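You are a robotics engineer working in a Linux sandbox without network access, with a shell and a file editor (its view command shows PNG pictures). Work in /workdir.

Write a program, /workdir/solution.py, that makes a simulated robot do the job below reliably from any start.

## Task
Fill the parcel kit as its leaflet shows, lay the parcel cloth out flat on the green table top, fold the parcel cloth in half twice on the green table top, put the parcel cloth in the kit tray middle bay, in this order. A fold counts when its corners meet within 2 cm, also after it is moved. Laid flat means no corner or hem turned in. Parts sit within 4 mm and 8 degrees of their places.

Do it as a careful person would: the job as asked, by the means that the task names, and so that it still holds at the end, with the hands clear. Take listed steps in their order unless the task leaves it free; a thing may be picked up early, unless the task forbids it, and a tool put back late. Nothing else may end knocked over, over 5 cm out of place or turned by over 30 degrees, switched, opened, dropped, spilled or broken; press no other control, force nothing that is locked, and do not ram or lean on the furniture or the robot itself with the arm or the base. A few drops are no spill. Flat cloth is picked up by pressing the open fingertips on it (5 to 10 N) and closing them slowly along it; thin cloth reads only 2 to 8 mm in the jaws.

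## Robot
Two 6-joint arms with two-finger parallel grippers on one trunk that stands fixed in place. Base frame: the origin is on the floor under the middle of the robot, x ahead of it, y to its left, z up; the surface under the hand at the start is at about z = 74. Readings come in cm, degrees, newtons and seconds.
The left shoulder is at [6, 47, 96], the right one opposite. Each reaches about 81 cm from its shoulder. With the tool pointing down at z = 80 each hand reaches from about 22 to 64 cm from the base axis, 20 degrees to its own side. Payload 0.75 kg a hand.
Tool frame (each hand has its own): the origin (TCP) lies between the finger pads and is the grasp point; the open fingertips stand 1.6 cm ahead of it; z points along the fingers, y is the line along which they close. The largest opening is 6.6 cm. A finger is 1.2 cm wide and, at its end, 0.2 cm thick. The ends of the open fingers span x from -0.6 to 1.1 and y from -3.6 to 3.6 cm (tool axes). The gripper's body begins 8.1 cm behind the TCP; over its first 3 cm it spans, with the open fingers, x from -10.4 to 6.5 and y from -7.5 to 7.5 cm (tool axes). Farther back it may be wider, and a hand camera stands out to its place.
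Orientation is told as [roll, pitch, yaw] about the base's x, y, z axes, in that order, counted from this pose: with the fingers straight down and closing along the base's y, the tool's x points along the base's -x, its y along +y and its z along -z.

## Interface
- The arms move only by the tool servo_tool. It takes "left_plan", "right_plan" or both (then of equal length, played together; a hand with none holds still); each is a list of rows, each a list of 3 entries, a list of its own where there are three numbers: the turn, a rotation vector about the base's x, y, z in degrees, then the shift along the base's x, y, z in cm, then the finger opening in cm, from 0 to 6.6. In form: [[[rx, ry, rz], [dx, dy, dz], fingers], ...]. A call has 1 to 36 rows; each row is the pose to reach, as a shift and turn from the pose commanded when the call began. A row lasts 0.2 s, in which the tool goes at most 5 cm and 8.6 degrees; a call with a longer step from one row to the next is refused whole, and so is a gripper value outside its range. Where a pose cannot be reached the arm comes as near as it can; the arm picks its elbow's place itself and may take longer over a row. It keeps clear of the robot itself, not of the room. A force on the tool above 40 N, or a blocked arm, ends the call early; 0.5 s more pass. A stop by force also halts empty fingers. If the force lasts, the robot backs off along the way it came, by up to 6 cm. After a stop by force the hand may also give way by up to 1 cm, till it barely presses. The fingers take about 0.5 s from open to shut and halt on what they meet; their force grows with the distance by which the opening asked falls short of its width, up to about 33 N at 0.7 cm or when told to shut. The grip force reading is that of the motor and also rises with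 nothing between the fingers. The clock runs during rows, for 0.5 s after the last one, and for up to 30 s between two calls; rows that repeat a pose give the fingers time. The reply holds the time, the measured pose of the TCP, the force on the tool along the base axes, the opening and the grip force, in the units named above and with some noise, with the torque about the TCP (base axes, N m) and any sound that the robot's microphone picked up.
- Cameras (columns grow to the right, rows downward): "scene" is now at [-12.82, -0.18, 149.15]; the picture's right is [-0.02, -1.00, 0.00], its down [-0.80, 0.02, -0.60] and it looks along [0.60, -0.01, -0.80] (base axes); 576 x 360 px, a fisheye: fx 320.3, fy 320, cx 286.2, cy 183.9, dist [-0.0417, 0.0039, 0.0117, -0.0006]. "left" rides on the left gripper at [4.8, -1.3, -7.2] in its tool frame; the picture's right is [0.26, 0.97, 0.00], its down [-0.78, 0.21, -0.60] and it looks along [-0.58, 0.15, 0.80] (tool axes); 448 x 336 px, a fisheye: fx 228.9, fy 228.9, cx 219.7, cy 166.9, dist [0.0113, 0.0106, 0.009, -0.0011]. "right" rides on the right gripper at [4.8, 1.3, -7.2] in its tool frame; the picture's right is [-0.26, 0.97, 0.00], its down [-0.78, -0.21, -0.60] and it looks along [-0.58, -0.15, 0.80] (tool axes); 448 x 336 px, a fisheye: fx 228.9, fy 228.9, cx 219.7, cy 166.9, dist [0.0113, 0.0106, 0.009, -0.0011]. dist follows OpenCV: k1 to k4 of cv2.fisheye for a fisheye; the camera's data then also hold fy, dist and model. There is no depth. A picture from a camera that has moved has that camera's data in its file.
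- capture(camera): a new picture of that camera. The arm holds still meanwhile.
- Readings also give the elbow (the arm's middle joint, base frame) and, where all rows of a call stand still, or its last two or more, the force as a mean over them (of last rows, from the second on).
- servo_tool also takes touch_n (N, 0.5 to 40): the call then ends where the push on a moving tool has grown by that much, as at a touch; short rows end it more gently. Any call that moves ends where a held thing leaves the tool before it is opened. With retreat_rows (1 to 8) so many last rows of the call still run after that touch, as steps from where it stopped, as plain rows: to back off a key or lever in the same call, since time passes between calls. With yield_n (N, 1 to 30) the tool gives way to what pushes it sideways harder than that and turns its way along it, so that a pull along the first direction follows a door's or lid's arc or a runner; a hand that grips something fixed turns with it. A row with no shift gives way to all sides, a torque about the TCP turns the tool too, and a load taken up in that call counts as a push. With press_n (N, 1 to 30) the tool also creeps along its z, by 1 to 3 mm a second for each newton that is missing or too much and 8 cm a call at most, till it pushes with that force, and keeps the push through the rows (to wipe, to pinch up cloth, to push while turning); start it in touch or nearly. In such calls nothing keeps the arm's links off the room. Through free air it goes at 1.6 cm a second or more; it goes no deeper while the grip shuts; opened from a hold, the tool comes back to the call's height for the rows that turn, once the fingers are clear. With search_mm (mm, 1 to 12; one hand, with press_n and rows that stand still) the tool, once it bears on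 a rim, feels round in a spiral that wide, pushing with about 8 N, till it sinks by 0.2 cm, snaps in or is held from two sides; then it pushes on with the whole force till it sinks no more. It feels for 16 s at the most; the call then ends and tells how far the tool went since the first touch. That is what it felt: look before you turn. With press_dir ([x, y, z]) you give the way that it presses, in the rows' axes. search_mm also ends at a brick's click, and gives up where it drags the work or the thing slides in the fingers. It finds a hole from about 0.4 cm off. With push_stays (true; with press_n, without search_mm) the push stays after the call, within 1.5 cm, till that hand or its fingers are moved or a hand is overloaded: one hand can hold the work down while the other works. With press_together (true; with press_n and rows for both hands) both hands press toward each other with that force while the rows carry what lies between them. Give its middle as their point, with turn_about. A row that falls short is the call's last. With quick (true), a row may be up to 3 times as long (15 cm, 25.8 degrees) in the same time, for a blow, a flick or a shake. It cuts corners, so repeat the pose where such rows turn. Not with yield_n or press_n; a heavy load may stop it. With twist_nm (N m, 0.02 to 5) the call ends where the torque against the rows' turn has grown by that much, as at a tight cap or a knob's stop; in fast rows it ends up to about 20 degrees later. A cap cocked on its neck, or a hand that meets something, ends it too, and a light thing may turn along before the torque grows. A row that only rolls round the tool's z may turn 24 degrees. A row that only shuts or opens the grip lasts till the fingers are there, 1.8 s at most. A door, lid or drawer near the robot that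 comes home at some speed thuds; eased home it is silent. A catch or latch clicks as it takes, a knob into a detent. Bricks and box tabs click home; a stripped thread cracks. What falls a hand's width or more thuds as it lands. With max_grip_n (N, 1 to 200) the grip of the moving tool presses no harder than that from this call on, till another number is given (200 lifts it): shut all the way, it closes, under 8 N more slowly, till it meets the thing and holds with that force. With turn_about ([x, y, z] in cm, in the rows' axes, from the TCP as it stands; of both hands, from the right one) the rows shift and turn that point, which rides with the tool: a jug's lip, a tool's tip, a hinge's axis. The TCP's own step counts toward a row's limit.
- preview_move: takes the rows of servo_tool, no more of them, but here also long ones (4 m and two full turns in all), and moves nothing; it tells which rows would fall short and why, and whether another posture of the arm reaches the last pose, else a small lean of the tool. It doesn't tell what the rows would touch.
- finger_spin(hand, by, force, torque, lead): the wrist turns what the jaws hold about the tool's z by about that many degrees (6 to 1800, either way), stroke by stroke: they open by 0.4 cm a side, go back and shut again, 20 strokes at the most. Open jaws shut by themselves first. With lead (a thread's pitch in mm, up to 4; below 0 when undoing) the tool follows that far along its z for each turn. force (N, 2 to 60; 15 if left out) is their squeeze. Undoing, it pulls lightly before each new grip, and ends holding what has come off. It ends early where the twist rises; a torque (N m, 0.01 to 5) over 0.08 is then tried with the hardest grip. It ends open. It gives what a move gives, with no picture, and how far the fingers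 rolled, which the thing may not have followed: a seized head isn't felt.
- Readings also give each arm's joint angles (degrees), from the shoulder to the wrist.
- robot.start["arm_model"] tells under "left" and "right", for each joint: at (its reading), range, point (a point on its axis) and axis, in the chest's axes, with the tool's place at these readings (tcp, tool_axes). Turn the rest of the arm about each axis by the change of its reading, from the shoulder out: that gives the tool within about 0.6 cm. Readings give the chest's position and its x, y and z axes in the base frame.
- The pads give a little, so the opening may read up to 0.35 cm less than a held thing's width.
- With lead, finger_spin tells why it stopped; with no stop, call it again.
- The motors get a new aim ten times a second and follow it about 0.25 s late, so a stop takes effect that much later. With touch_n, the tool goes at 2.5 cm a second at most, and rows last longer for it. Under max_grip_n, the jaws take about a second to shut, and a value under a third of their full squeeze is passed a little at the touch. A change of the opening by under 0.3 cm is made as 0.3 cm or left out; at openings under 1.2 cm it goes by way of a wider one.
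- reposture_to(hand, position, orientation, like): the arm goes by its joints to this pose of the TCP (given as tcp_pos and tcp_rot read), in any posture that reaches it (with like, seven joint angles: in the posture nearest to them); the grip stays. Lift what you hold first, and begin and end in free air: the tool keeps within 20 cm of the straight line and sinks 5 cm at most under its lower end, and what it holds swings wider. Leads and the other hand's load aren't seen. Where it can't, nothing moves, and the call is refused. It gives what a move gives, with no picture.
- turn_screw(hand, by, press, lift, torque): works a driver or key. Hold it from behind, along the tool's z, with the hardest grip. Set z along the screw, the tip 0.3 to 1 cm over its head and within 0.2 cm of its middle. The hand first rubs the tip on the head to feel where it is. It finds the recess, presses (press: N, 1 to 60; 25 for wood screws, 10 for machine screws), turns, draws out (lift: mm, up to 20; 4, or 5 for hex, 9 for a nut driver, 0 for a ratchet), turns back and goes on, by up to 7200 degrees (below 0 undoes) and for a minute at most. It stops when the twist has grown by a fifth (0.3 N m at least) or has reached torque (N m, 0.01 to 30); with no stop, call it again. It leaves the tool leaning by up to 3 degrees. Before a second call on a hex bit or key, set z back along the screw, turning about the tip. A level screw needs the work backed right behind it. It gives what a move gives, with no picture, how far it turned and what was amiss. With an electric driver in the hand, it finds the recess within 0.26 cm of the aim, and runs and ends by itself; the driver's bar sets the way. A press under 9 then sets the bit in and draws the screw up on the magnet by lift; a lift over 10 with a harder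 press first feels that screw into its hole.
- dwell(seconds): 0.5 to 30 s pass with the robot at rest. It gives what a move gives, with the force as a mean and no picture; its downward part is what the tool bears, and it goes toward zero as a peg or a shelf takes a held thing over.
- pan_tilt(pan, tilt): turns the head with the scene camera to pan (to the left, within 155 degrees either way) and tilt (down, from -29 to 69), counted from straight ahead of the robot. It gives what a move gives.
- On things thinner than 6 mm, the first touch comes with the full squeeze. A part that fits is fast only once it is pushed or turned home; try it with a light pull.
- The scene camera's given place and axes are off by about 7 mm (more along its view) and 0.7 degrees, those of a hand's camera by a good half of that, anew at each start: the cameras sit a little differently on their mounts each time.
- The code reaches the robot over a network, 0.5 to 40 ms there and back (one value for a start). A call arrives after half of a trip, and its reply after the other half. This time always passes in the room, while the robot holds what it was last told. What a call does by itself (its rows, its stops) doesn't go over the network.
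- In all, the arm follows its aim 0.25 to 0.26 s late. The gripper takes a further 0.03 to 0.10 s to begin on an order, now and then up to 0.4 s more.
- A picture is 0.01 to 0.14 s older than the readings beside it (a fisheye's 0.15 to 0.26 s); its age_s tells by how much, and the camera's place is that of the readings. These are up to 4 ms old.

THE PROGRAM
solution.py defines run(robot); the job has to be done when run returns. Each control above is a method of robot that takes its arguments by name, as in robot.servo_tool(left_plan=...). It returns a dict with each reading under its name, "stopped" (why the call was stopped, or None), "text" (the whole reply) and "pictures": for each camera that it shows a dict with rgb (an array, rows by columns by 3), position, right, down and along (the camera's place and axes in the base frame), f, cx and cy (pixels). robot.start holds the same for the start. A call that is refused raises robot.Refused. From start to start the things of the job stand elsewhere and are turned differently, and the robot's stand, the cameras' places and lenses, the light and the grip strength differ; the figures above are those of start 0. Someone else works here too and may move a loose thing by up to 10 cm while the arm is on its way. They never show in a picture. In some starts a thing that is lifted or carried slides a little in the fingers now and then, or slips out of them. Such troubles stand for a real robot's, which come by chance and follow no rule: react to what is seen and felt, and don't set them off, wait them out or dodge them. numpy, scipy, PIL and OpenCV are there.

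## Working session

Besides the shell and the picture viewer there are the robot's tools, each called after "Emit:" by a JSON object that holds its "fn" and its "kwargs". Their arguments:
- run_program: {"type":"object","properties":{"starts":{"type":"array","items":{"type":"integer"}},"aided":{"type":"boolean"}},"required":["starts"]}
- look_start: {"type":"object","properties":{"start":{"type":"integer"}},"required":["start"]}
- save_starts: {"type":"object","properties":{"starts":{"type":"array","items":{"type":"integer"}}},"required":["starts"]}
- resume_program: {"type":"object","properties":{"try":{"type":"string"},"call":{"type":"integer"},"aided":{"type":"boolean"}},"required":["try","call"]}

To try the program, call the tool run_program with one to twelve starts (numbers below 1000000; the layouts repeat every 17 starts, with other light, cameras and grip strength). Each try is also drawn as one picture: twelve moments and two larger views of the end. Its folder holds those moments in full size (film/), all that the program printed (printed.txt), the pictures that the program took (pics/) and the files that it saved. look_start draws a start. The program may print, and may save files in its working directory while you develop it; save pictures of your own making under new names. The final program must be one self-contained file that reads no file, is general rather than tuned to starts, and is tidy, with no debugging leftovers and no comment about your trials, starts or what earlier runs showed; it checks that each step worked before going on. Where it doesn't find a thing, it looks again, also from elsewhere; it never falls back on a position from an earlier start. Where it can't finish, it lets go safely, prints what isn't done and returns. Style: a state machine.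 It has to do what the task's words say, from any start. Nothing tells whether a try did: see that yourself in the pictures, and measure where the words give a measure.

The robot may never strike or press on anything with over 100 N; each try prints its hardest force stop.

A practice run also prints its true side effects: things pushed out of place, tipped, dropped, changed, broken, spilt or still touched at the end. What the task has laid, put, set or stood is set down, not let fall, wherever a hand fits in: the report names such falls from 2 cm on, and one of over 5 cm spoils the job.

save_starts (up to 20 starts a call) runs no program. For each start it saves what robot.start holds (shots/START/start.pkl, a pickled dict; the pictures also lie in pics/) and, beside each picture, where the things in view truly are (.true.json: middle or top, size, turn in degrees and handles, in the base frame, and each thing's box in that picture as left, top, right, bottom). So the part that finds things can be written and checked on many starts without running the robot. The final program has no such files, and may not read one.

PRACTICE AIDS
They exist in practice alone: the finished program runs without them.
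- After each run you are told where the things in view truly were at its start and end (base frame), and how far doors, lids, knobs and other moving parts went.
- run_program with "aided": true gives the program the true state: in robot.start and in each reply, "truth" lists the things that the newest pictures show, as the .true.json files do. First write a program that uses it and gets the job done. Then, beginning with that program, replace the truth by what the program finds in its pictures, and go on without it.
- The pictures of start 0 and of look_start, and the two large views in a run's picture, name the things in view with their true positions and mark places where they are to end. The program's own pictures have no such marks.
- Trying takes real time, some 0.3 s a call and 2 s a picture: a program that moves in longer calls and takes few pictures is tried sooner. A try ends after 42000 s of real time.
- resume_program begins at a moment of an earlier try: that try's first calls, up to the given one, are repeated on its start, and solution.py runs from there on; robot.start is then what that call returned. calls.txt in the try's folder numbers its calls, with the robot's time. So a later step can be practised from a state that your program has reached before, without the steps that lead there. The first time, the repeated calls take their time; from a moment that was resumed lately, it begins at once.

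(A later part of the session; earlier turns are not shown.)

Emit:
{"fn": "run_program", "kwargs": {"starts": [221,222,223,224,225,226,227,228,229,230,231,232]}}

```text
start 221: the program ran to its end; ended at 1675 s after 842 calls; force stops 0; side effects: none; picture: runs/034_start221/film.png
truly, at the start (base frame, cm): black foam block middle [31.9, 47.0, 76.0], turned 25.0 degrees; pink foam block middle [37.4, 27.6, 76.0], turned -78.0 degrees; thread reel middle [31.7, 17.3, 77.1], turned -95.0 degrees; gum bottle middle [49.0, -13.1, 77.9], turned -147.0 degrees; gum bottle middle [25.4, 0.3, 77.9], turned 121.0 degrees; thread reel middle [44.3, 42.9, 77.1], turned 8.0 degrees; candle middle [20.9, 21.1, 78.2], turned -86.0 degrees; wax stick middle [23.5, 11.9, 74.8], turned -105.0 degrees; parcel seal middle [37.6, 17.2, 78.2], turned 145.0 degrees; wax stick middle [32.1, -0.3, 74.8], turned -114.0 degrees; candle middle [42.1, -8.7, 78.2], turned -118.0 degrees; parcel cloth middle [46.1, 7.1, 75.7], its own corners [[35.1, 14.5, 74.1], [46.9, 14.5, 74.1], [61.2, 4.0, 74.1], [42.1, -6.3, 74.1]], 32% lying open; green table top top [47.0, 0.0, 74.0], turned -90.0 degrees; kit tray middle bay top [34.0, -33.0, 74.4], turned -90.0 degrees; kit tray middle [34.0, -33.0, 75.5], turned -90.0 degrees; parcel kit leaflet middle [62.2, 37.2, 87.3], turned -89.0 degrees
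truly, at the end (base frame, cm): black foam block middle [33.4, -20.6, 76.4], turned 90.0 degrees; pink foam block middle [33.1, -45.5, 76.4], turned 90.0 degrees; thread reel middle [24.4, -20.6, 77.5], turned -36.0 degrees; gum bottle middle [36.3, -20.6, 78.3], turned -147.0 degrees; gum bottle middle [30.4, -20.6, 78.3], turned 46.0 degrees; thread reel middle [42.5, -20.7, 77.5], turned -69.0 degrees; candle middle [23.8, -45.5, 78.6], turned -38.0 degrees; wax stick middle [28.4, -45.5, 78.9], turned 179.0 degrees; parcel seal middle [33.1, -45.5, 78.6], turned 59.0 degrees; wax stick middle [37.8, -45.6, 78.9], turned -180.0 degrees; candle middle [42.5, -45.6, 78.6], turned -162.0 degrees; parcel cloth middle [36.0, -33.1, 74.9], its own corners [[45.8, -27.0, 74.8], [45.8, -26.6, 75.3], [45.8, -26.5, 75.9], [42.7, -26.4, 76.3]], 25% lying open; green table top top [47.0, 0.0, 74.0], turned -90.0 degrees; kit tray middle bay top [33.3, -33.1, 74.4], turned -90.0 degrees; kit tray middle [33.3, -33.1, 75.5], turned -90.0 degrees
take: a move was stopped: stopped in row 5 (right hand): the held thing left the tool; the commanded pose is now the measured one
the cloth is not flat yet: a side is 16.4 cm off its length
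the cloth is not flat yet: a side is 5.8 cm off its length
the cloth is not flat yet: a side is 2.4 cm off its length
the cloth is not flat yet: a side is 4.3 cm off its length
the cloth is not flat yet: a side is 1.7 cm off its length
the cloth is not flat yet: a side is 2.7 cm off its length
the cloth is not flat yet: a side is 2.9 cm off its length
the cloth is not flat yet: a side is 2.5 cm off its length
the cloth is not flat yet: a side is 1.7 cm off its length
the cloth is not flat yet: a corner is turned in
the cloth is not flat yet: a side is 11.6 cm off its length
the cloth is not flat yet: a side is 12.9 cm off its length
the cloth is not flat yet: a side is 10.4 cm off its length
the cloth is not flat yet: a side is 12.1 cm off its length
the cloth is not flat yet: a side is 5.5 cm off its length
the cloth is not flat yet: a side is 2.0 cm off its length
the cloth is not flat yet: a side is not straight
the cloth is not flat yet: a corner is turned in
the cloth is not flat yet: a side is not straight

start 222: the program ran to its end; ended at 1377 s after 687 calls; force stops 0; side effects: none; picture: runs/034_start222/film.png
truly, at the start (base frame, cm): black foam block middle [43.4, 33.8, 76.0], turned 112.0 degrees; pink foam block middle [38.5, 21.0, 76.0], turned -90.0 degrees; thread reel middle [47.9, 7.8, 77.1], turned 174.0 degrees; gum bottle middle [61.9, 2.1, 77.9], turned 175.0 degrees; gum bottle middle [26.3, -19.1, 77.9], turned 176.0 degrees; thread reel middle [35.5, 4.4, 77.1], turned -180.0 degrees; candle middle [48.0, 14.8, 78.2], turned -116.0 degrees; wax stick middle [29.7, -11.0, 74.8], turned -60.0 degrees; parcel seal middle [43.2, -13.5, 78.2], turned -95.0 degrees; wax stick middle [31.2, 2.0, 74.8], turned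 -93.0 degrees; candle middle [49.1, -23.9, 78.2], turned -61.0 degrees; parcel cloth middle [49.8, -8.8, 75.8], its own corners [[39.7, -5.3, 74.1], [52.9, -4.4, 74.1], [65.2, -11.8, 74.1], [43.9, -18.6, 74.1]], 29% lying open; kit tray middle bay top [39.0, -43.0, 74.4], turned -90.0 degrees; kit tray middle [39.0, -43.0, 75.5], turned -90.0 degrees
truly, at the end (base frame, cm): black foam block middle [38.6, -30.2, 76.4], turned 90.0 degrees; pink foam block middle [38.5, -55.2, 76.4], turned 90.0 degrees; thread reel middle [47.7, -30.2, 77.5], turned 175.0 degrees; gum bottle middle [41.6, -30.1, 78.3], turned 71.0 degrees; gum bottle middle [35.7, -30.2, 78.3], turned 163.0 degrees; thread reel middle [29.6, -30.3, 77.5], turned 166.0 degrees; candle middle [29.2, -55.2, 78.6], turned 105.0 degrees; wax stick middle [43.3, -55.1, 78.9], turned 0.0 degrees; parcel seal middle [38.4, -55.2, 78.6], turned -154.0 degrees; wax stick middle [33.9, -55.3, 78.9], turned 90.0 degrees; candle middle [48.0, -55.1, 78.6], turned -105.0 degrees; parcel cloth middle [41.3, -42.6, 74.9], its own corners [[51.0, -38.7, 74.5], [50.8, -35.5, 75.0], [51.0, -36.0, 76.3], [50.0, -35.4, 76.1]], 27% lying open; green table top top [52.0, -10.0, 74.0], turned -90.0 degrees; kit tray middle bay top [38.6, -42.7, 74.4], turned -90.0 degrees; kit tray middle [38.6, -42.7, 75.5], turned -90.0 degrees; foam corner middle [13.6, 87.0, 75.8], turned -90.0 degrees
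seat: the black foam block is not seen in its place
the cloth is not flat yet: a side is 18.0 cm off its length
the cloth is not flat yet: a side is 6.4 cm off its length
the cloth is not flat yet: a side is 5.1 cm off its length
the cloth is not flat yet: a side is 2.3 cm off its length
the cloth is not flat yet: a side is 3.2 cm off its length
the cloth is not flat yet: a corner is turned in
the cloth is not flat yet: a corner is turned in
the cloth is not flat yet: a corner is turned in
the cloth is not flat yet: a corner is turned in
the cloth is not flat yet: a side is 3.0 cm off its length
the cloth is not flat yet: a corner is turned in

start 223: the program ran to its end; ended at 946 s after 474 calls; force stops 0; side effects: none; picture: runs/034_start223/film.png
truly, at the start (base frame, cm): black foam block middle [32.3, 42.0, 76.0], turned 111.0 degrees; pink foam block middle [33.7, 26.3, 76.0], turned -101.0 degrees; thread reel middle [33.6, 12.0, 77.1], turned -100.0 degrees; gum bottle middle [25.6, -10.5, 77.9], turned -49.0 degrees; gum bottle middle [32.4, 3.3, 77.9], turned -4.0 degrees; thread reel middle [40.3, 15.9, 77.1], turned -24.0 degrees; candle middle [33.8, 18.0, 78.2], turned -54.0 degrees; wax stick middle [21.4, 7.4, 74.8], turned -69.0 degrees; parcel seal middle [32.8, -9.0, 78.2], turned -156.0 degrees; wax stick middle [27.4, 7.0, 74.8], turned -98.0 degrees; candle middle [40.1, -18.1, 78.2], turned -63.0 degrees; parcel cloth middle [47.6, -1.3, 75.6], its own corners [[36.9, 3.0, 74.1], [51.6, 6.9, 74.1], [60.7, -6.3, 74.1], [43.6, -14.5, 74.3]], 31% lying open; green table top top [47.0, -5.0, 74.0], turned -90.0 degrees; kit tray middle bay top [34.0, -38.0, 74.4], turned -90.0 degrees; kit tray middle [34.0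, -38.0, 75.5], turned -90.0 degrees; parcel kit leaflet middle [61.5, 32.9, 87.3], turned -91.0 degrees
truly, at the end (base frame, cm): black foam block middle [33.5, -25.7, 76.4], turned -90.0 degrees; pink foam block middle [33.3, -50.6, 76.4], turned 90.0 degrees; thread reel middle [42.6, -25.7, 77.5], turned -160.0 degrees; gum bottle middle [36.4, -25.8, 78.3], turned -78.0 degrees; gum bottle middle [30.5, -25.7, 78.3], turned -33.0 degrees; thread reel middle [24.5, -25.7, 77.5], turned -84.0 degrees; candle middle [23.9, -50.4, 78.6], turned 141.0 degrees; wax stick middle [37.9, -50.7, 78.9], turned -92.0 degrees; parcel seal middle [33.2, -50.6, 78.6], turned 144.0 degrees; wax stick middle [28.5, -50.5, 78.9], turned 180.0 degrees; candle middle [42.8, -50.6, 78.6], turned -108.0 degrees; parcel cloth middle [35.7, -38.1, 74.9], its own corners [[46.0, -31.0, 74.6], [45.9, -31.5, 74.5], [44.7, -31.3, 76.0], [45.5, -31.2, 75.4]], 25% lying open; green table top top [47.0, -5.0, 74.0], turned -90.0 degrees; kit tray middle bay top [33.5, -38.2, 74.4], turned -90.0 degrees; kit tray middle [33.5, -38.2, 75.5], turned -90.0 degrees
the cloth is not flat yet: a side is 18.7 cm off its length
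the cloth is not flat yet: a side is 3.1 cm off its length
the cloth is not flat yet: a side is 2.5 cm off its length

start 224: the program ran to its end; ended at 1076 s after 535 calls; force stops 0; side effects: none; picture: runs/034_start224/film.png
truly, at the start (base frame, cm): black foam block middle [38.5, 30.0, 76.0], turned -82.0 degrees; pink foam block middle [33.2, 17.3, 76.0], turned -87.0 degrees; thread reel middle [36.3, 5.9, 77.1], turned 78.0 degrees; gum bottle middle [35.8, -22.2, 77.9], turned -14.0 degrees; gum bottle middle [25.3, -24.5, 77.9], turned 9.0 degrees; thread reel middle [50.0, 10.5, 77.1], turned -76.0 degrees; candle middle [24.9, 7.0, 78.2], turned -88.0 degrees; wax stick middle [20.5, -5.8, 74.8], turned -104.0 degrees; parcel seal middle [35.0, -13.2, 78.2], turned -97.0 degrees; wax stick middle [29.3, -1.7, 74.8], turned -125.0 degrees; candle middle [34.7, -28.9, 78.2], turned -58.0 degrees; parcel cloth middle [48.1, -9.7, 75.9], its own corners [[36.3, -4.2, 74.1], [50.5, -5.1, 74.1], [65.4, -6.2, 74.1], [46.7, -25.4, 74.1]], 35% lying open; green table top top [47.0, -15.0, 74.0], turned -90.0 degrees; kit tray middle bay top [34.0, -48.0, 74.4], turned -90.0 degrees; kit tray middle [34.0, -48.0, 75.5], turned -90.0 degrees
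truly, at the end (base frame, cm): black foam block middle [33.6, -35.6, 76.4], turned 90.0 degrees; pink foam block middle [33.4, -60.4, 76.4], turned 90.0 degrees; thread reel middle [42.7, -35.7, 77.5], turned 35.0 degrees; gum bottle middle [30.5, -35.6, 78.3], turned -30.0 degrees; gum bottle middle [36.7, -35.6, 78.3], turned -25.0 degrees; thread reel middle [24.7, -35.5, 77.5], turned -155.0 degrees; candle middle [24.0, -60.4, 78.6], turned 166.0 degrees; wax stick middle [28.7, -60.4, 78.9], turned 2.0 degrees; parcel seal middle [33.4, -60.5, 78.6], turned 173.0 degrees; wax stick middle [38.1, -60.4, 78.9], turned -180.0 degrees; candle middle [42.8, -60.4, 78.6], turned -118.0 degrees; parcel cloth middle [35.9, -47.4, 75.2], its own corners [[46.1, -40.1, 75.0], [45.9, -39.6, 74.6], [35.9, -53.3, 76.0], [46.1, -40.2, 75.2]], 25% lying open; green table top top [47.0, -15.0, 74.0], turned -90.0 degrees; kit tray middle bay top [33.6, -48.0, 74.4], turned -90.0 degrees; kit tray middle [33.6, -48.0, 75.5], turned -90.0 degrees; folded orange t-shirt middle [30.1, 84.2, 77.5], turned -89.0 degrees
take: the wax stick is not where it was
the cloth is not flat yet: a side is 15.6 cm off its length
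the cloth is not flat yet: a side is 3.3 cm off its length
the cloth is not flat yet: a side is 3.7 cm off its length
the cloth is not flat yet: a side is 3.4 cm off its length
the cloth is not flat yet: a side is 2.6 cm off its length

start 225: the program ran to its end; ended at 932 s after 459 calls; force stops 0; side effects: none; picture: runs/034_start225/film.png
truly, at the start (base frame, cm): black foam block middle [34.6, 28.5, 76.0], turned -29.0 degrees; pink foam block middle [44.1, 10.7, 76.0], turned 91.0 degrees; thread reel middle [36.7, -10.2, 77.1], turned -113.0 degrees; gum bottle middle [24.9, -26.0, 77.9], turned -90.0 degrees; gum bottle middle [37.6, -17.0, 77.9], turned 96.0 degrees; thread reel middle [46.1, -0.2, 77.1], turned 143.0 degrees; candle middle [31.5, 3.2, 78.2], turned -71.0 degrees; wax stick middle [28.0, -5.2, 74.8], turned -84.0 degrees; parcel seal middle [44.0, -33.3, 78.2], turned 18.0 degrees; wax stick middle [30.2, -17.0, 74.8], turned -86.0 degrees; candle middle [36.1, -27.7, 78.2], turned -84.0 degrees; parcel cloth middle [53.4, -18.7, 75.8], its own corners [[43.5, -16.7, 74.1], [53.2, -10.1, 74.1], [69.5, -18.0, 74.1], [50.0, -32.6, 74.2]], 32% lying open; green table top top [52.0, -20.0, 74.0], turned -90.0 degrees; kit tray middle bay top [39.0, -53.0, 74.4], turned -90.0 degrees; kit tray middle [39.0, -53.0, 75.5], turned -90.0 degrees; parcel kit leaflet middle [68.7, 14.4, 87.3], turned -92.0 degrees
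truly, at the end (base frame, cm): black foam block middle [38.8, -40.4, 76.4], turned 91.0 degrees; pink foam block middle [39.2, -65.3, 76.4], turned -89.0 degrees; thread reel middle [47.9, -40.3, 77.5], turned -157.0 degrees; gum bottle middle [41.9, -40.3, 78.3], turned -88.0 degrees; gum bottle middle [35.8, -40.4, 78.3], turned 68.0 degrees; thread reel middle [29.8, -40.5, 77.5], turned 129.0 degrees; candle middle [29.9, -65.4, 78.6], turned -175.0 degrees; wax stick middle [34.4, -65.2, 78.9], turned 1.0 degrees; parcel seal middle [39.1, -65.3, 78.6], turned -42.0 degrees; wax stick middle [44.0, -65.3, 78.9], turned -179.0 degrees; candle middle [48.6, -65.2, 78.6], turned -143.0 degrees; parcel cloth middle [42.8, -52.4, 75.0], its own corners [[51.2, -45.1, 74.6], [51.3, -47.9, 74.5], [49.5, -43.9, 77.2], [51.4, -45.2, 76.0]], 25% lying open; green table top top [52.0, -20.0, 74.0], turned -90.0 degrees; kit tray middle bay top [39.1, -52.9, 74.4], turned -89.0 degrees; kit tray middle [39.1, -52.9, 75.5], turned -89.0 degrees; foam corner middle [13.6, 77.0, 75.8], turned -90.0 degrees
the cloth is not flat yet: a side is 16.2 cm off its length
the cloth is not flat yet: a side is 4.3 cm off its length
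the cloth is not flat yet: a side is 5.7 cm off its length
the cloth is not flat yet: a side is 1.3 cm off its length

start 226: the program ran to its end; ended at 975 s after 507 calls; force stops 0; side effects: none; picture: runs/034_start226/film.png
truly, at the start (base frame, cm): black foam block middle [33.0, 23.9, 76.0], turned -80.0 degrees; pink foam block middle [32.8, 12.7, 76.0], turned -84.0 degrees; thread reel middle [30.7, 2.5, 77.1], turned 83.0 degrees; gum bottle middle [22.6, -16.5, 77.9], turned -58.0 degrees; gum bottle middle [24.3, -25.6, 77.9], turned 27.0 degrees; thread reel middle [37.9, 34.9, 77.1], turned 47.0 degrees; candle middle [27.1, -5.0, 78.2], turned -80.0 degrees; wax stick middle [20.2, -2.3, 74.8], turned -81.0 degrees; parcel seal middle [38.4, -29.4, 78.2], turned 10.0 degrees; wax stick middle [32.7, -18.0, 74.8], turned -103.0 degrees; candle middle [28.3, -17.1, 78.2], turned -99.0 degrees; parcel cloth middle [46.9, -6.4, 76.0], its own corners [[37.2, -3.4, 74.1], [48.6, 1.3, 75.8], [61.5, -9.3, 74.1], [43.2, -18.3, 74.1]], 27% lying open; green table top top [47.0, -15.0, 74.0], turned -90.0 degrees; kit tray middle bay top [34.0, -48.0, 74.4], turned -90.0 degrees; kit tray middle [34.0, -48.0, 75.5], turned -90.0 degrees; parcel kit leaflet middle [59.1, 18.5, 87.3], turned -94.0 degrees
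truly, at the end (base frame, cm): black foam block middle [33.5, -35.7, 76.4], turned 90.0 degrees; pink foam block middle [33.3, -60.5, 76.4], turned 90.0 degrees; thread reel middle [42.6, -35.6, 77.5], turned 37.0 degrees; gum bottle middle [30.5, -35.7, 78.3], turned -88.0 degrees; gum bottle middle [36.6, -35.7, 78.3], turned -3.0 degrees; thread reel middle [24.6, -35.7, 77.5], turned -43.0 degrees; candle middle [23.9, -60.5, 78.6], turned 176.0 degrees; wax stick middle [28.7, -60.5, 78.9], turned -179.0 degrees; parcel seal middle [33.3, -60.4, 78.6], turned -50.0 degrees; wax stick middle [38.0, -60.5, 78.9], turned 91.0 degrees; candle middle [42.8, -60.6, 78.6], turned -174.0 degrees; parcel cloth middle [36.2, -47.0, 75.0], its own corners [[45.5, -39.1, 75.7], [45.9, -40.0, 74.5], [43.6, -38.7, 76.2], [45.0, -38.9, 76.3]], 24% lying open; green table top top [47.0, -15.0, 74.0], turned -90.0 degrees; kit tray middle bay top [33.5, -48.1, 74.4], turned -90.0 degrees; kit tray middle [33.5, -48.1, 75.5], turned -90.0 degrees; folded orange t-shirt middle [30.1, 84.2, 77.5], turned -89.0 degrees
the cloth is not flat yet: a side is 15.8 cm off its length
the cloth is not flat yet: a side is 4.6 cm off its length
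the cloth is not flat yet: a side is 5.0 cm off its length
the cloth is not flat yet: a side is not straight

start 227: the program ran to its end; ended at 1019 s after 497 calls; force stops 0; side effects: none; picture: runs/034_start227/film.png
truly, at the start (base frame, cm): black foam block middle [35.0, 28.9, 76.0], turned -90.0 degrees; pink foam block middle [36.2, 20.6, 76.0], turned -90.0 degrees; thread reel middle [30.2, 9.5, 77.1], turned 5.0 degrees; gum bottle middle [37.3, -2.6, 77.9], turned -96.0 degrees; gum bottle middle [34.2, -12.4, 77.9], turned -114.0 degrees; thread reel middle [43.5, 13.3, 77.1], turned 149.0 degrees; candle middle [40.0, 5.7, 78.2], turned -70.0 degrees; wax stick middle [26.4, -4.1, 74.8], turned -55.0 degrees; parcel seal middle [25.0, -13.8, 78.2], turned -7.0 degrees; wax stick middle [32.9, -0.4, 74.8], turned -92.0 degrees; candle middle [41.2, -16.3, 78.2], turned -77.0 degrees; parcel cloth middle [49.4, -9.0, 75.7], its own corners [[41.0, -3.5, 74.1], [54.0, -3.9, 74.2], [65.0, -10.4, 74.1], [43.3, -20.0, 74.1]], 30% lying open; green table top top [52.0, -10.0, 74.0], turned -90.0 degrees; kit tray middle bay top [39.0, -43.0, 74.4], turned -90.0 degrees; kit tray middle [39.0, -43.0, 75.5], turned -90.0 degrees
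truly, at the end (base frame, cm): black foam block middle [38.9, -30.7, 76.4], turned 89.0 degrees; pink foam block middle [38.9, -55.6, 76.4], turned 90.0 degrees; thread reel middle [47.9, -30.8, 77.5], turned -39.0 degrees; gum bottle middle [35.8, -30.6, 78.3], turned -126.0 degrees; gum bottle middle [41.9, -30.6, 78.3], turned -159.0 degrees; thread reel middle [30.0, -30.6, 77.5], turned 90.0 degrees; candle middle [29.4, -55.6, 78.6], turned -116.0 degrees; wax stick middle [43.5, -55.6, 78.9], turned 90.0 degrees; parcel seal middle [39.0, -55.7, 78.6], turned -82.0 degrees; wax stick middle [34.2, -55.6, 78.9], turned 180.0 degrees; candle middle [48.2, -55.6, 78.6], turned -137.0 degrees; parcel cloth middle [41.3, -42.8, 75.0], its own corners [[51.3, -36.9, 75.0], [51.4, -37.6, 74.9], [50.6, -36.4, 75.5], [51.3, -36.5, 76.5]], 25% lying open; green table top top [52.0, -10.0, 74.0], turned -90.0 degrees; kit tray middle bay top [38.9, -43.1, 74.4], turned -90.0 degrees; kit tray middle [38.9, -43.1, 75.5], turned -90.0 degrees; foam corner middle [13.6, 87.0, 75.8], turned -90.0 degrees
the cloth is not flat yet: a side is 16.9 cm off its length
the cloth is not flat yet: a side is 5.8 cm off its length
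the cloth is not flat yet: a side is 4.1 cm off its length
the cloth is not flat yet: a side is 2.4 cm off its length
the cloth is not flat yet: a corner is turned in
the cloth is not flat yet: a corner is turned in

start 228: the program ran to its end; ended at 1074 s after 550 calls; force stops 0; side effects: none; picture: runs/034_start228/film.png
truly, at the start (base frame, cm): black foam block middle [29.1, 43.4, 76.0], turned -23.0 degrees; pink foam block middle [34.2, 25.1, 76.0], turned -90.0 degrees; thread reel middle [40.8, 12.4, 77.1], turned 98.0 degrees; gum bottle middle [24.6, -5.7, 77.9], turned -103.0 degrees; gum bottle middle [32.5, 9.8, 77.9], turned 120.0 degrees; thread reel middle [59.7, 11.6, 77.1], turned 127.0 degrees; candle middle [33.5, 19.4, 78.2], turned -105.0 degrees; wax stick middle [33.8, -7.0, 74.8], turned -110.0 degrees; parcel seal middle [28.1, -11.7, 78.2], turned -44.0 degrees; wax stick middle [26.3, 6.8, 74.8], turned -66.0 degrees; candle middle [37.6, -15.5, 78.2], turned -77.0 degrees; parcel cloth middle [48.6, -4.1, 75.6], its own corners [[37.7, 1.0, 74.1], [50.1, 1.9, 74.4], [61.8, -9.3, 74.1], [43.9, -18.6, 74.1]], 32% lying open; kit tray middle bay top [34.0, -38.0, 74.4], turned -90.0 degrees; kit tray middle [34.0, -38.0, 75.5], turned -90.0 degrees
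truly, at the end (base frame, cm): black foam block middle [33.3, -25.8, 76.4], turned 89.0 degrees; pink foam block middle [33.0, -50.6, 76.4], turned 89.0 degrees; thread reel middle [42.4, -25.8, 77.5], turned 38.0 degrees; gum bottle middle [36.3, -25.7, 78.3], turned -106.0 degrees; gum bottle middle [30.3, -25.8, 78.3], turned 74.0 degrees; thread reel middle [24.4, -25.5, 77.5], turned 143.0 degrees; candle middle [23.7, -50.5, 78.6], turned 180.0 degrees; wax stick middle [37.7, -50.6, 78.9], turned -178.0 degrees; parcel seal middle [32.9, -50.6, 78.6], turned -47.0 degrees; wax stick middle [28.3, -50.4, 78.9], turned 93.0 degrees; candle middle [42.5, -50.7, 78.6], turned -122.0 degrees; parcel cloth middle [37.3, -37.8, 75.0], its own corners [[45.7, -31.9, 77.9], [45.0, -32.0, 75.4], [45.3, -31.4, 77.9], [45.1, -33.1, 79.0]], 23% lying open; green table top top [47.0, -5.0, 74.0], turned -90.0 degrees; kit tray middle bay top [33.2, -38.2, 74.4], turned -91.0 degrees; kit tray middle [33.2, -38.2, 75.5], turned -91.0 degrees
take: a move was stopped: stopped in row 5 (right hand): the held thing left the tool; the commanded pose is now the measured one
take: a move was stopped: stopped in row 6 (right hand): the held thing left the tool; the commanded pose is now the measured one
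the cloth is not flat yet: a side is 17.2 cm off its length
the cloth is not flat yet: a side is 4.9 cm off its length
the cloth is not flat yet: a side is 3.0 cm off its length
the cloth is not flat yet: a side is 2.0 cm off its length
the cloth is not flat yet: a side is 2.3 cm off its length

start 229: the program ran to its end; ended at 1134 s after 584 calls; force stops 0; side effects: none; picture: runs/034_start229/film.png
truly, at the start (base frame, cm): black foam block middle [35.0, 38.0, 76.0], turned 32.0 degrees; pink foam block middle [38.5, 21.0, 76.0], turned -90.0 degrees; thread reel middle [27.2, 12.9, 77.1], turned 141.0 degrees; gum bottle middle [38.2, -13.3, 77.9], turned 168.0 degrees; gum bottle middle [37.3, -5.2, 77.9], turned 167.0 degrees; thread reel middle [35.9, 1.5, 77.1], turned 98.0 degrees; candle middle [45.5, 5.7, 78.2], turned -79.0 degrees; wax stick middle [30.3, -12.7, 74.8], turned -109.0 degrees; parcel seal middle [55.1, -20.5, 78.2], turned -175.0 degrees; wax stick middle [29.9, 2.7, 74.8], turned -86.0 degrees; candle middle [40.1, -20.9, 78.2], turned -104.0 degrees; parcel cloth middle [52.0, -4.3, 75.8], its own corners [[41.2, 0.7, 74.1], [51.9, 5.8, 74.3], [65.0, -7.2, 74.1], [47.4, -17.0, 74.1]], 34% lying open; green table top top [52.0, -10.0, 74.0], turned -90.0 degrees; kit tray middle bay top [39.0, -43.0, 74.4], turned -90.0 degrees; parcel kit leaflet middle [64.7, 27.3, 87.3], turned -96.0 degrees; kit tray middle [39.0, -43.0, 75.5], turned -90.0 degrees
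truly, at the end (base frame, cm): black foam block middle [38.2, -30.4, 76.4], turned 90.0 degrees; pink foam block middle [38.2, -55.5, 76.4], turned 90.0 degrees; thread reel middle [47.2, -30.4, 77.5], turned 95.0 degrees; gum bottle middle [35.3, -30.4, 78.3], turned 137.0 degrees; gum bottle middle [41.2, -30.3, 78.3], turned 121.0 degrees; thread reel middle [29.3, -30.3, 77.5], turned 68.0 degrees; candle middle [28.7, -55.5, 78.6], turned 176.0 degrees; wax stick middle [42.9, -55.4, 78.9], turned -89.0 degrees; parcel seal middle [38.2, -55.5, 78.6], turned 139.0 degrees; wax stick middle [33.5, -55.4, 78.9], turned -180.0 degrees; candle middle [47.7, -55.4, 78.6], turned -150.0 degrees; parcel cloth middle [42.2, -42.7, 75.1], its own corners [[50.6, -36.2, 74.8], [50.7, -36.7, 74.5], [49.0, -36.4, 77.9], [50.7, -36.7, 76.5]], 24% lying open; green table top top [52.0, -10.0, 74.0], turned -90.0 degrees; kit tray middle bay top [38.3, -42.9, 74.4], turned -90.0 degrees; kit tray middle [38.3, -42.9, 75.5], turned -90.0 degrees; foam corner middle [13.6, 87.0, 75.8], turned -90.0 degrees
take: the fingers shut to 0.03 cm, not on the wax stick
the cloth is not flat yet: a side is 15.2 cm off its length
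the cloth is not flat yet: a side is 5.9 cm off its length
the cloth is not flat yet: a side is 2.5 cm off its length
the cloth is not flat yet: a side is 3.0 cm off its length
the cloth is not flat yet: a side is 1.9 cm off its length
the cloth is not flat yet: a side is 1.9 cm off its length
the cloth is not flat yet: a side is 1.8 cm off its length
fold: no free way for the right arm
fold: no free way for the right arm

start 230: the program ran to its end; ended at 1312 s after 636 calls; force stops 0; side effects: none; picture: runs/034_start230/film.png
truly, at the start (base frame, cm): black foam block middle [39.8, 39.0, 76.0], turned -128.0 degrees; pink foam block middle [40.4, 19.7, 76.0], turned -96.0 degrees; thread reel middle [48.9, 9.9, 77.1], turned 78.0 degrees; gum bottle middle [37.4, -6.2, 77.9], turned 77.0 degrees; gum bottle middle [50.2, -22.4, 77.9], turned 64.0 degrees; thread reel middle [41.6, 9.4, 77.1], turned 179.0 degrees; candle middle [25.7, 10.6, 78.2], turned -56.0 degrees; wax stick middle [25.2, -4.3, 74.8], turned -90.0 degrees; parcel seal middle [40.7, -17.0, 78.2], turned -89.0 degrees; wax stick middle [32.6, 2.6, 74.8], turned -96.0 degrees; candle middle [41.1, -24.7, 78.2], turned -102.0 degrees; parcel cloth middle [48.9, -4.5, 75.9], its own corners [[39.8, -1.4, 74.1], [52.1, 0.6, 74.1], [63.4, -6.4, 74.1], [46.3, -16.3, 74.1]], 28% lying open; green table top top [52.0, -10.0, 74.0], turned -90.0 degrees; kit tray middle bay top [39.0, -43.0, 74.4], turned -90.0 degrees; kit tray middle [39.0, -43.0, 75.5], turned -90.0 degrees
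truly, at the end (base frame, cm): black foam block middle [38.8, -30.6, 76.4], turned -91.0 degrees; pink foam block middle [38.5, -55.5, 76.4], turned 89.0 degrees; thread reel middle [47.8, -30.8, 77.5], turned 47.0 degrees; gum bottle middle [41.7, -30.7, 78.3], turned 30.0 degrees; gum bottle middle [35.7, -30.5, 78.3], turned 59.0 degrees; thread reel middle [29.9, -30.4, 77.5], turned -163.0 degrees; candle middle [29.0, -55.4, 78.6], turned -143.0 degrees; wax stick middle [43.2, -55.7, 78.9], turned 179.0 degrees; parcel seal middle [38.5, -55.6, 78.6], turned -95.0 degrees; wax stick middle [33.8, -55.5, 78.9], turned -2.0 degrees; candle middle [47.8, -55.7, 78.6], turned -147.0 degrees; parcel cloth middle [41.4, -42.5, 75.0], its own corners [[51.2, -36.9, 75.5], [51.2, -36.0, 76.1], [50.7, -36.3, 76.9], [49.7, -35.5, 76.3]], 24% lying open; green table top top [52.0, -10.0, 74.0], turned -90.0 degrees; kit tray middle bay top [38.7, -43.1, 74.4], turned -91.0 degrees; kit tray middle [38.7, -43.1, 75.5], turned -91.0 degrees; foam corner middle [13.6, 87.0, 75.8], turned -90.0 degrees
take: a move was stopped: stopped in row 6 (right hand): the held thing left the tool; the commanded pose is now the measured one
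take: a move was stopped: stopped in row 6 (right hand): the held thing left the tool; the commanded pose is now the measured one
the cloth is not flat yet: a side is 16.2 cm off its length
the cloth is not flat yet: a side is 3.6 cm off its length
the cloth is not flat yet: a side is 3.1 cm off its length
the cloth is not flat yet: a side is 1.7 cm off its length
the cloth is not flat yet: a side is 2.2 cm off its length
the cloth is not flat yet: a side is 2.3 cm off its length
the cloth is not flat yet: a side is 1.6 cm off its length
the cloth is not flat yet: a side is 1.7 cm off its length
the cloth is not flat yet: a corner is turned in
the cloth is not flat yet: a corner is turned in

start 231: the program ran to its end; ended at 1339 s after 638 calls; force stops 0; side effects: none; picture: runs/034_start231/film.png
truly, at the start (base frame, cm): black foam block middle [36.9, 42.2, 76.0], turned -90.0 degrees; pink foam block middle [40.4, 28.0, 76.0], turned -75.0 degrees; thread reel middle [33.0, 11.0, 77.1], turned -89.0 degrees; gum bottle middle [22.5, -8.9, 77.9], turned -84.0 degrees; gum bottle middle [34.9, -7.2, 77.9], turned -25.0 degrees; thread reel middle [39.2, 11.1, 77.1], turned -3.0 degrees; candle middle [28.4, 18.7, 78.2], turned -121.0 degrees; wax stick middle [20.1, 1.2, 74.8], turned -77.0 degrees; parcel seal middle [37.1, -13.6, 78.2], turned -10.0 degrees; wax stick middle [26.3, 2.9, 74.8], turned -93.0 degrees; candle middle [30.5, -17.2, 78.2], turned -72.0 degrees; parcel cloth middle [46.1, -1.8, 75.7], its own corners [[36.4, 4.2, 74.1], [49.3, 4.1, 74.1], [62.0, -5.9, 74.1], [39.8, -15.1, 74.1]], 34% lying open; green table top top [47.0, -5.0, 74.0], turned -90.0 degrees; kit tray middle bay top [34.0, -38.0, 74.4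], turned -90.0 degrees; parcel kit leaflet middle [64.6, 28.2, 87.3], turned -89.0 degrees; kit tray middle [34.0, -38.0, 75.5], turned -90.0 degrees
truly, at the end (base frame, cm): black foam block middle [33.5, -25.7, 76.4], turned 90.0 degrees; pink foam block middle [33.6, -50.7, 76.4], turned -90.0 degrees; thread reel middle [24.4, -25.9, 77.5], turned -134.0 degrees; gum bottle middle [30.5, -25.7, 78.3], turned -113.0 degrees; gum bottle middle [36.4, -25.7, 78.3], turned -9.0 degrees; thread reel middle [42.5, -25.6, 77.5], turned -78.0 degrees; candle middle [43.1, -50.7, 78.6], turned 135.0 degrees; wax stick middle [38.4, -50.6, 78.9], turned 2.0 degrees; parcel seal middle [33.6, -50.7, 78.6], turned -160.0 degrees; wax stick middle [29.0, -50.8, 78.9], turned -180.0 degrees; candle middle [24.3, -50.7, 78.6], turned -131.0 degrees; parcel cloth middle [37.4, -37.7, 75.0], its own corners [[46.0, -32.5, 74.5], [46.0, -33.2, 77.4], [45.3, -32.1, 78.6], [45.9, -31.7, 77.5]], 24% lying open; green table top top [47.0, -5.0, 74.0], turned -90.0 degrees; kit tray middle bay top [33.6, -38.1, 74.4], turned -90.0 degrees; kit tray middle [33.6, -38.1, 75.5], turned -90.0 degrees
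seat: the black foam block is not seen in its place
the cloth is not flat yet: a side is 17.9 cm off its length
the cloth is not flat yet: a side is 5.2 cm off its length
the cloth is not flat yet: a side is 5.2 cm off its length
the cloth is not flat yet: a side is 4.3 cm off its length
the cloth is not flat yet: a side is 2.3 cm off its length
the cloth is not flat yet: a side is 3.1 cm off its length
the cloth is not flat yet: a side is 1.7 cm off its length
the cloth is not flat yet: a side is 2.0 cm off its length
the cloth is not flat yet: a side is 2.9 cm off its length
the cloth is not flat yet: a corner is turned in

start 232: the program ran to its end; ended at 1345 s after 660 calls; force stops 0; side effects: none; picture: runs/034_start232/film.png
truly, at the start (base frame, cm): black foam block middle [33.5, 30.0, 76.0], turned -90.0 degrees; pink foam block middle [36.2, 21.1, 76.0], turned 98.0 degrees; thread reel middle [32.5, 5.2, 77.1], turned -93.0 degrees; gum bottle middle [29.4, -13.0, 77.9], turned -72.0 degrees; gum bottle middle [45.1, 9.7, 77.9], turned -1.0 degrees; thread reel middle [24.0, 37.1, 77.1], turned -99.0 degrees; candle middle [27.5, 9.8, 78.2], turned -103.0 degrees; wax stick middle [21.8, 3.1, 74.8], turned -106.0 degrees; parcel seal middle [41.5, -20.5, 78.2], turned -51.0 degrees; wax stick middle [27.5, -4.1, 74.8], turned -104.0 degrees; candle middle [37.5, -10.3, 78.2], turned -121.0 degrees; parcel cloth middle [46.1, -7.1, 75.7], its own corners [[36.6, -1.2, 74.1], [50.0, -3.1, 74.1], [62.5, -6.7, 74.1], [42.9, -20.1, 74.1]], 31% lying open; green table top top [47.0, -10.0, 74.0], turned -90.0 degrees; kit tray middle bay top [34.0, -43.0, 74.4], turned -90.0 degrees; kit tray middle [34.0, -43.0, 75.5],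 turned -90.0 degrees
truly, at the end (base frame, cm): black foam block middle [33.5, -30.8, 76.4], turned 89.0 degrees; pink foam block middle [33.2, -55.6, 76.4], turned -91.0 degrees; thread reel middle [42.4, -30.9, 77.5], turned -140.0 degrees; gum bottle middle [36.5, -30.8, 78.3], turned -103.0 degrees; gum bottle middle [30.4, -30.8, 78.3], turned -46.0 degrees; thread reel middle [24.4, -30.7, 77.5], turned 143.0 degrees; candle middle [23.8, -55.4, 78.6], turned -136.0 degrees; wax stick middle [28.5, -55.5, 78.9], turned -179.0 degrees; parcel seal middle [33.2, -55.5, 78.6], turned -112.0 degrees; wax stick middle [37.8, -55.6, 78.9], turned -179.0 degrees; candle middle [42.6, -55.8, 78.6], turned 178.0 degrees; parcel cloth middle [36.1, -43.3, 75.0], its own corners [[45.9, -43.2, 75.4], [45.0, -37.9, 76.7], [45.1, -36.3, 76.8], [33.2, -50.2, 75.6]], 24% lying open; green table top top [47.0, -10.0, 74.0], turned -90.0 degrees; kit tray middle bay top [33.4, -43.2, 74.4], turned -91.0 degrees; kit tray middle [33.4, -43.2, 75.5], turned -91.0 degrees; folded orange t-shirt middle [30.1, 89.2, 77.5], turned -89.0 degrees
the cloth is not flat yet: a side is 15.9 cm off its length
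the cloth is not flat yet: a side is 4.1 cm off its length
the cloth is not flat yet: a side is 4.7 cm off its length
the cloth is not flat yet: a side is 2.9 cm off its length
the cloth is not flat yet: a side is 2.4 cm off its length
the cloth is not flat yet: a side is 2.4 cm off its length
the cloth is not flat yet: a side is 1.8 cm off its length
the cloth is not flat yet: a side is 1.8 cm off its length
the cloth is not flat yet: a side is 2.0 cm off its length
the cloth is not flat yet: a side is 3.9 cm off its length
the cloth is not flat yet: a corner is turned in
```

```bash
cd /workdir; ls runs/034_start221 runs/034_start221/film; ls runs/034_start221/pics | tail -5; for s in 221 222 223 224 225 226 227 228 229 230 231 232; do echo $s $(stat -c %y runs/034_start$s/film.png | cut -c12-19) $(ls -lt --time-style=full-iso runs/034_start$s/pics | sed -n '2p;$p' | awk '{print substr($7,1,8)}'); done; tail -5 runs/034_start223/calls.txt | cut -c1-200; cat runs/034_start223/pics/$(ls runs/034_start223/pics | grep json | tail -1)
```

```text
runs/034_start221:
calls.txt
film
film.png
pics
printed.txt
solution.py

runs/034_start221/film:
00_0s.png
01_213s.png
02_516s.png
03_877s.png
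04_1078s.png
05_1143s.png
06_1286s.png
07_1359s.png
08_1432s.png
09_1533s.png
10_1579s.png
11_1675s.png
863_scene.png
865_right.json
865_right.png
885_right.json
885_right.png
221 00:00:00 00:00:00 00:00:00
222 00:00:00 00:00:00 00:00:00
223 00:00:00 00:00:00 00:00:00
224 00:00:00 00:00:00 00:00:00
225 00:00:00 00:00:00 00:00:00
226 00:00:00 00:00:00 00:00:00
227 00:00:00 00:00:00 00:00:00
228 00:00:00 00:00:00 00:00:00
229 00:00:00 00:00:00 00:00:00
230 00:00:00 00:00:00 00:00:00
231 00:00:00 00:00:00 00:00:00
232 00:00:00 00:00:00 00:00:00
470 933.5 s servo_tool
471 936.1 s servo_tool
472 940.3 s servo_tool
473 940.3 s capture
474 945.9 s servo_tool
{"position": [40.4, -59.87, 92.09], "right": [-0.9639, -0.0275, 0.2648], "down": [0.2587, 0.1378, 0.9561], "along": [-0.0628, 0.99, -0.1258], "f": 228.9, "cx": 219.7, "cy": 166.9, "fy": 228.9, "dist": [0.0113, 0.0106, 0.009, -0.0011], "model": "fisheye", "age_s": 0.241}
```

```bash
cd /workdir; ls runs | tail -14; cmp solution.py final_034.py && echo same; for s in 224 232 221 222 225; do echo == $s; cat runs/034_start$s/printed.txt | tail -30; done
```

```text
033_start219
033_start220
034_start221
034_start222
034_start223
034_start224
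034_start225
034_start226
034_start227
034_start228
034_start229
034_start230
034_start231
034_start232
same
== 224
take: the wax stick is not where it was
the cloth is not flat yet: a side is 15.6 cm off its length
the cloth is not flat yet: a side is 3.3 cm off its length
the cloth is not flat yet: a side is 3.7 cm off its length
the cloth is not flat yet: a side is 3.4 cm off its length
the cloth is not flat yet: a side is 2.6 cm off its length
== 232
the cloth is not flat yet: a side is 15.9 cm off its length
the cloth is not flat yet: a side is 4.1 cm off its length
the cloth is not flat yet: a side is 4.7 cm off its length
the cloth is not flat yet: a side is 2.9 cm off its length
the cloth is not flat yet: a side is 2.4 cm off its length
the cloth is not flat yet: a side is 2.4 cm off its length
the cloth is not flat yet: a side is 1.8 cm off its length
the cloth is not flat yet: a side is 1.8 cm off its length
the cloth is not flat yet: a side is 2.0 cm off its length
the cloth is not flat yet: a side is 3.9 cm off its length
the cloth is not flat yet: a corner is turned in
== 221
take: a move was stopped: stopped in row 5 (right hand): the held thing left the tool; the commanded pose is now the measured one
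the cloth is not flat yet: a side is 16.4 cm off its length
the cloth is not flat yet: a side is 5.8 cm off its length
the cloth is not flat yet: a side is 2.4 cm off its length
the cloth is not flat yet: a side is 4.3 cm off its length
the cloth is not flat yet: a side is 1.7 cm off its length
the cloth is not flat yet: a side is 2.7 cm off its length
the cloth is not flat yet: a side is 2.9 cm off its length
the cloth is not flat yet: a side is 2.5 cm off its length
the cloth is not flat yet: a side is 1.7 cm off its length
the cloth is not flat yet: a corner is turned in
the cloth is not flat yet: a side is 11.6 cm off its length
the cloth is not flat yet: a side is 12.9 cm off its length
the cloth is not flat yet: a side is 10.4 cm off its length
the cloth is not flat yet: a side is 12.1 cm off its length
the cloth is not flat yet: a side is 5.5 cm off its length
the cloth is not flat yet: a side is 2.0 cm off its length
the cloth is not flat yet: a side is not straight
the cloth is not flat yet: a corner is turned in
the cloth is not flat yet: a side is not straight
== 222
seat: the black foam block is not seen in its place
the cloth is not flat yet: a side is 18.0 cm off its length
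the cloth is not flat yet: a side is 6.4 cm off its length
the cloth is not flat yet: a side is 5.1 cm off its length
the cloth is not flat yet: a side is 2.3 cm off its length
the cloth is not flat yet: a side is 3.2 cm off its length
the cloth is not flat yet: a corner is turned in
the cloth is not flat yet: a corner is turned in
the cloth is not flat yet: a corner is turned in
the cloth is not flat yet: a corner is turned in
the cloth is not flat yet: a side is 3.0 cm off its length
the cloth is not flat yet: a corner is turned in
== 225
the cloth is not flat yet: a side is 16.2 cm off its length
the cloth is not flat yet: a side is 4.3 cm off its length
the cloth is not flat yet: a side is 5.7 cm off its length
the cloth is not flat yet: a side is 1.3 cm off its length
```

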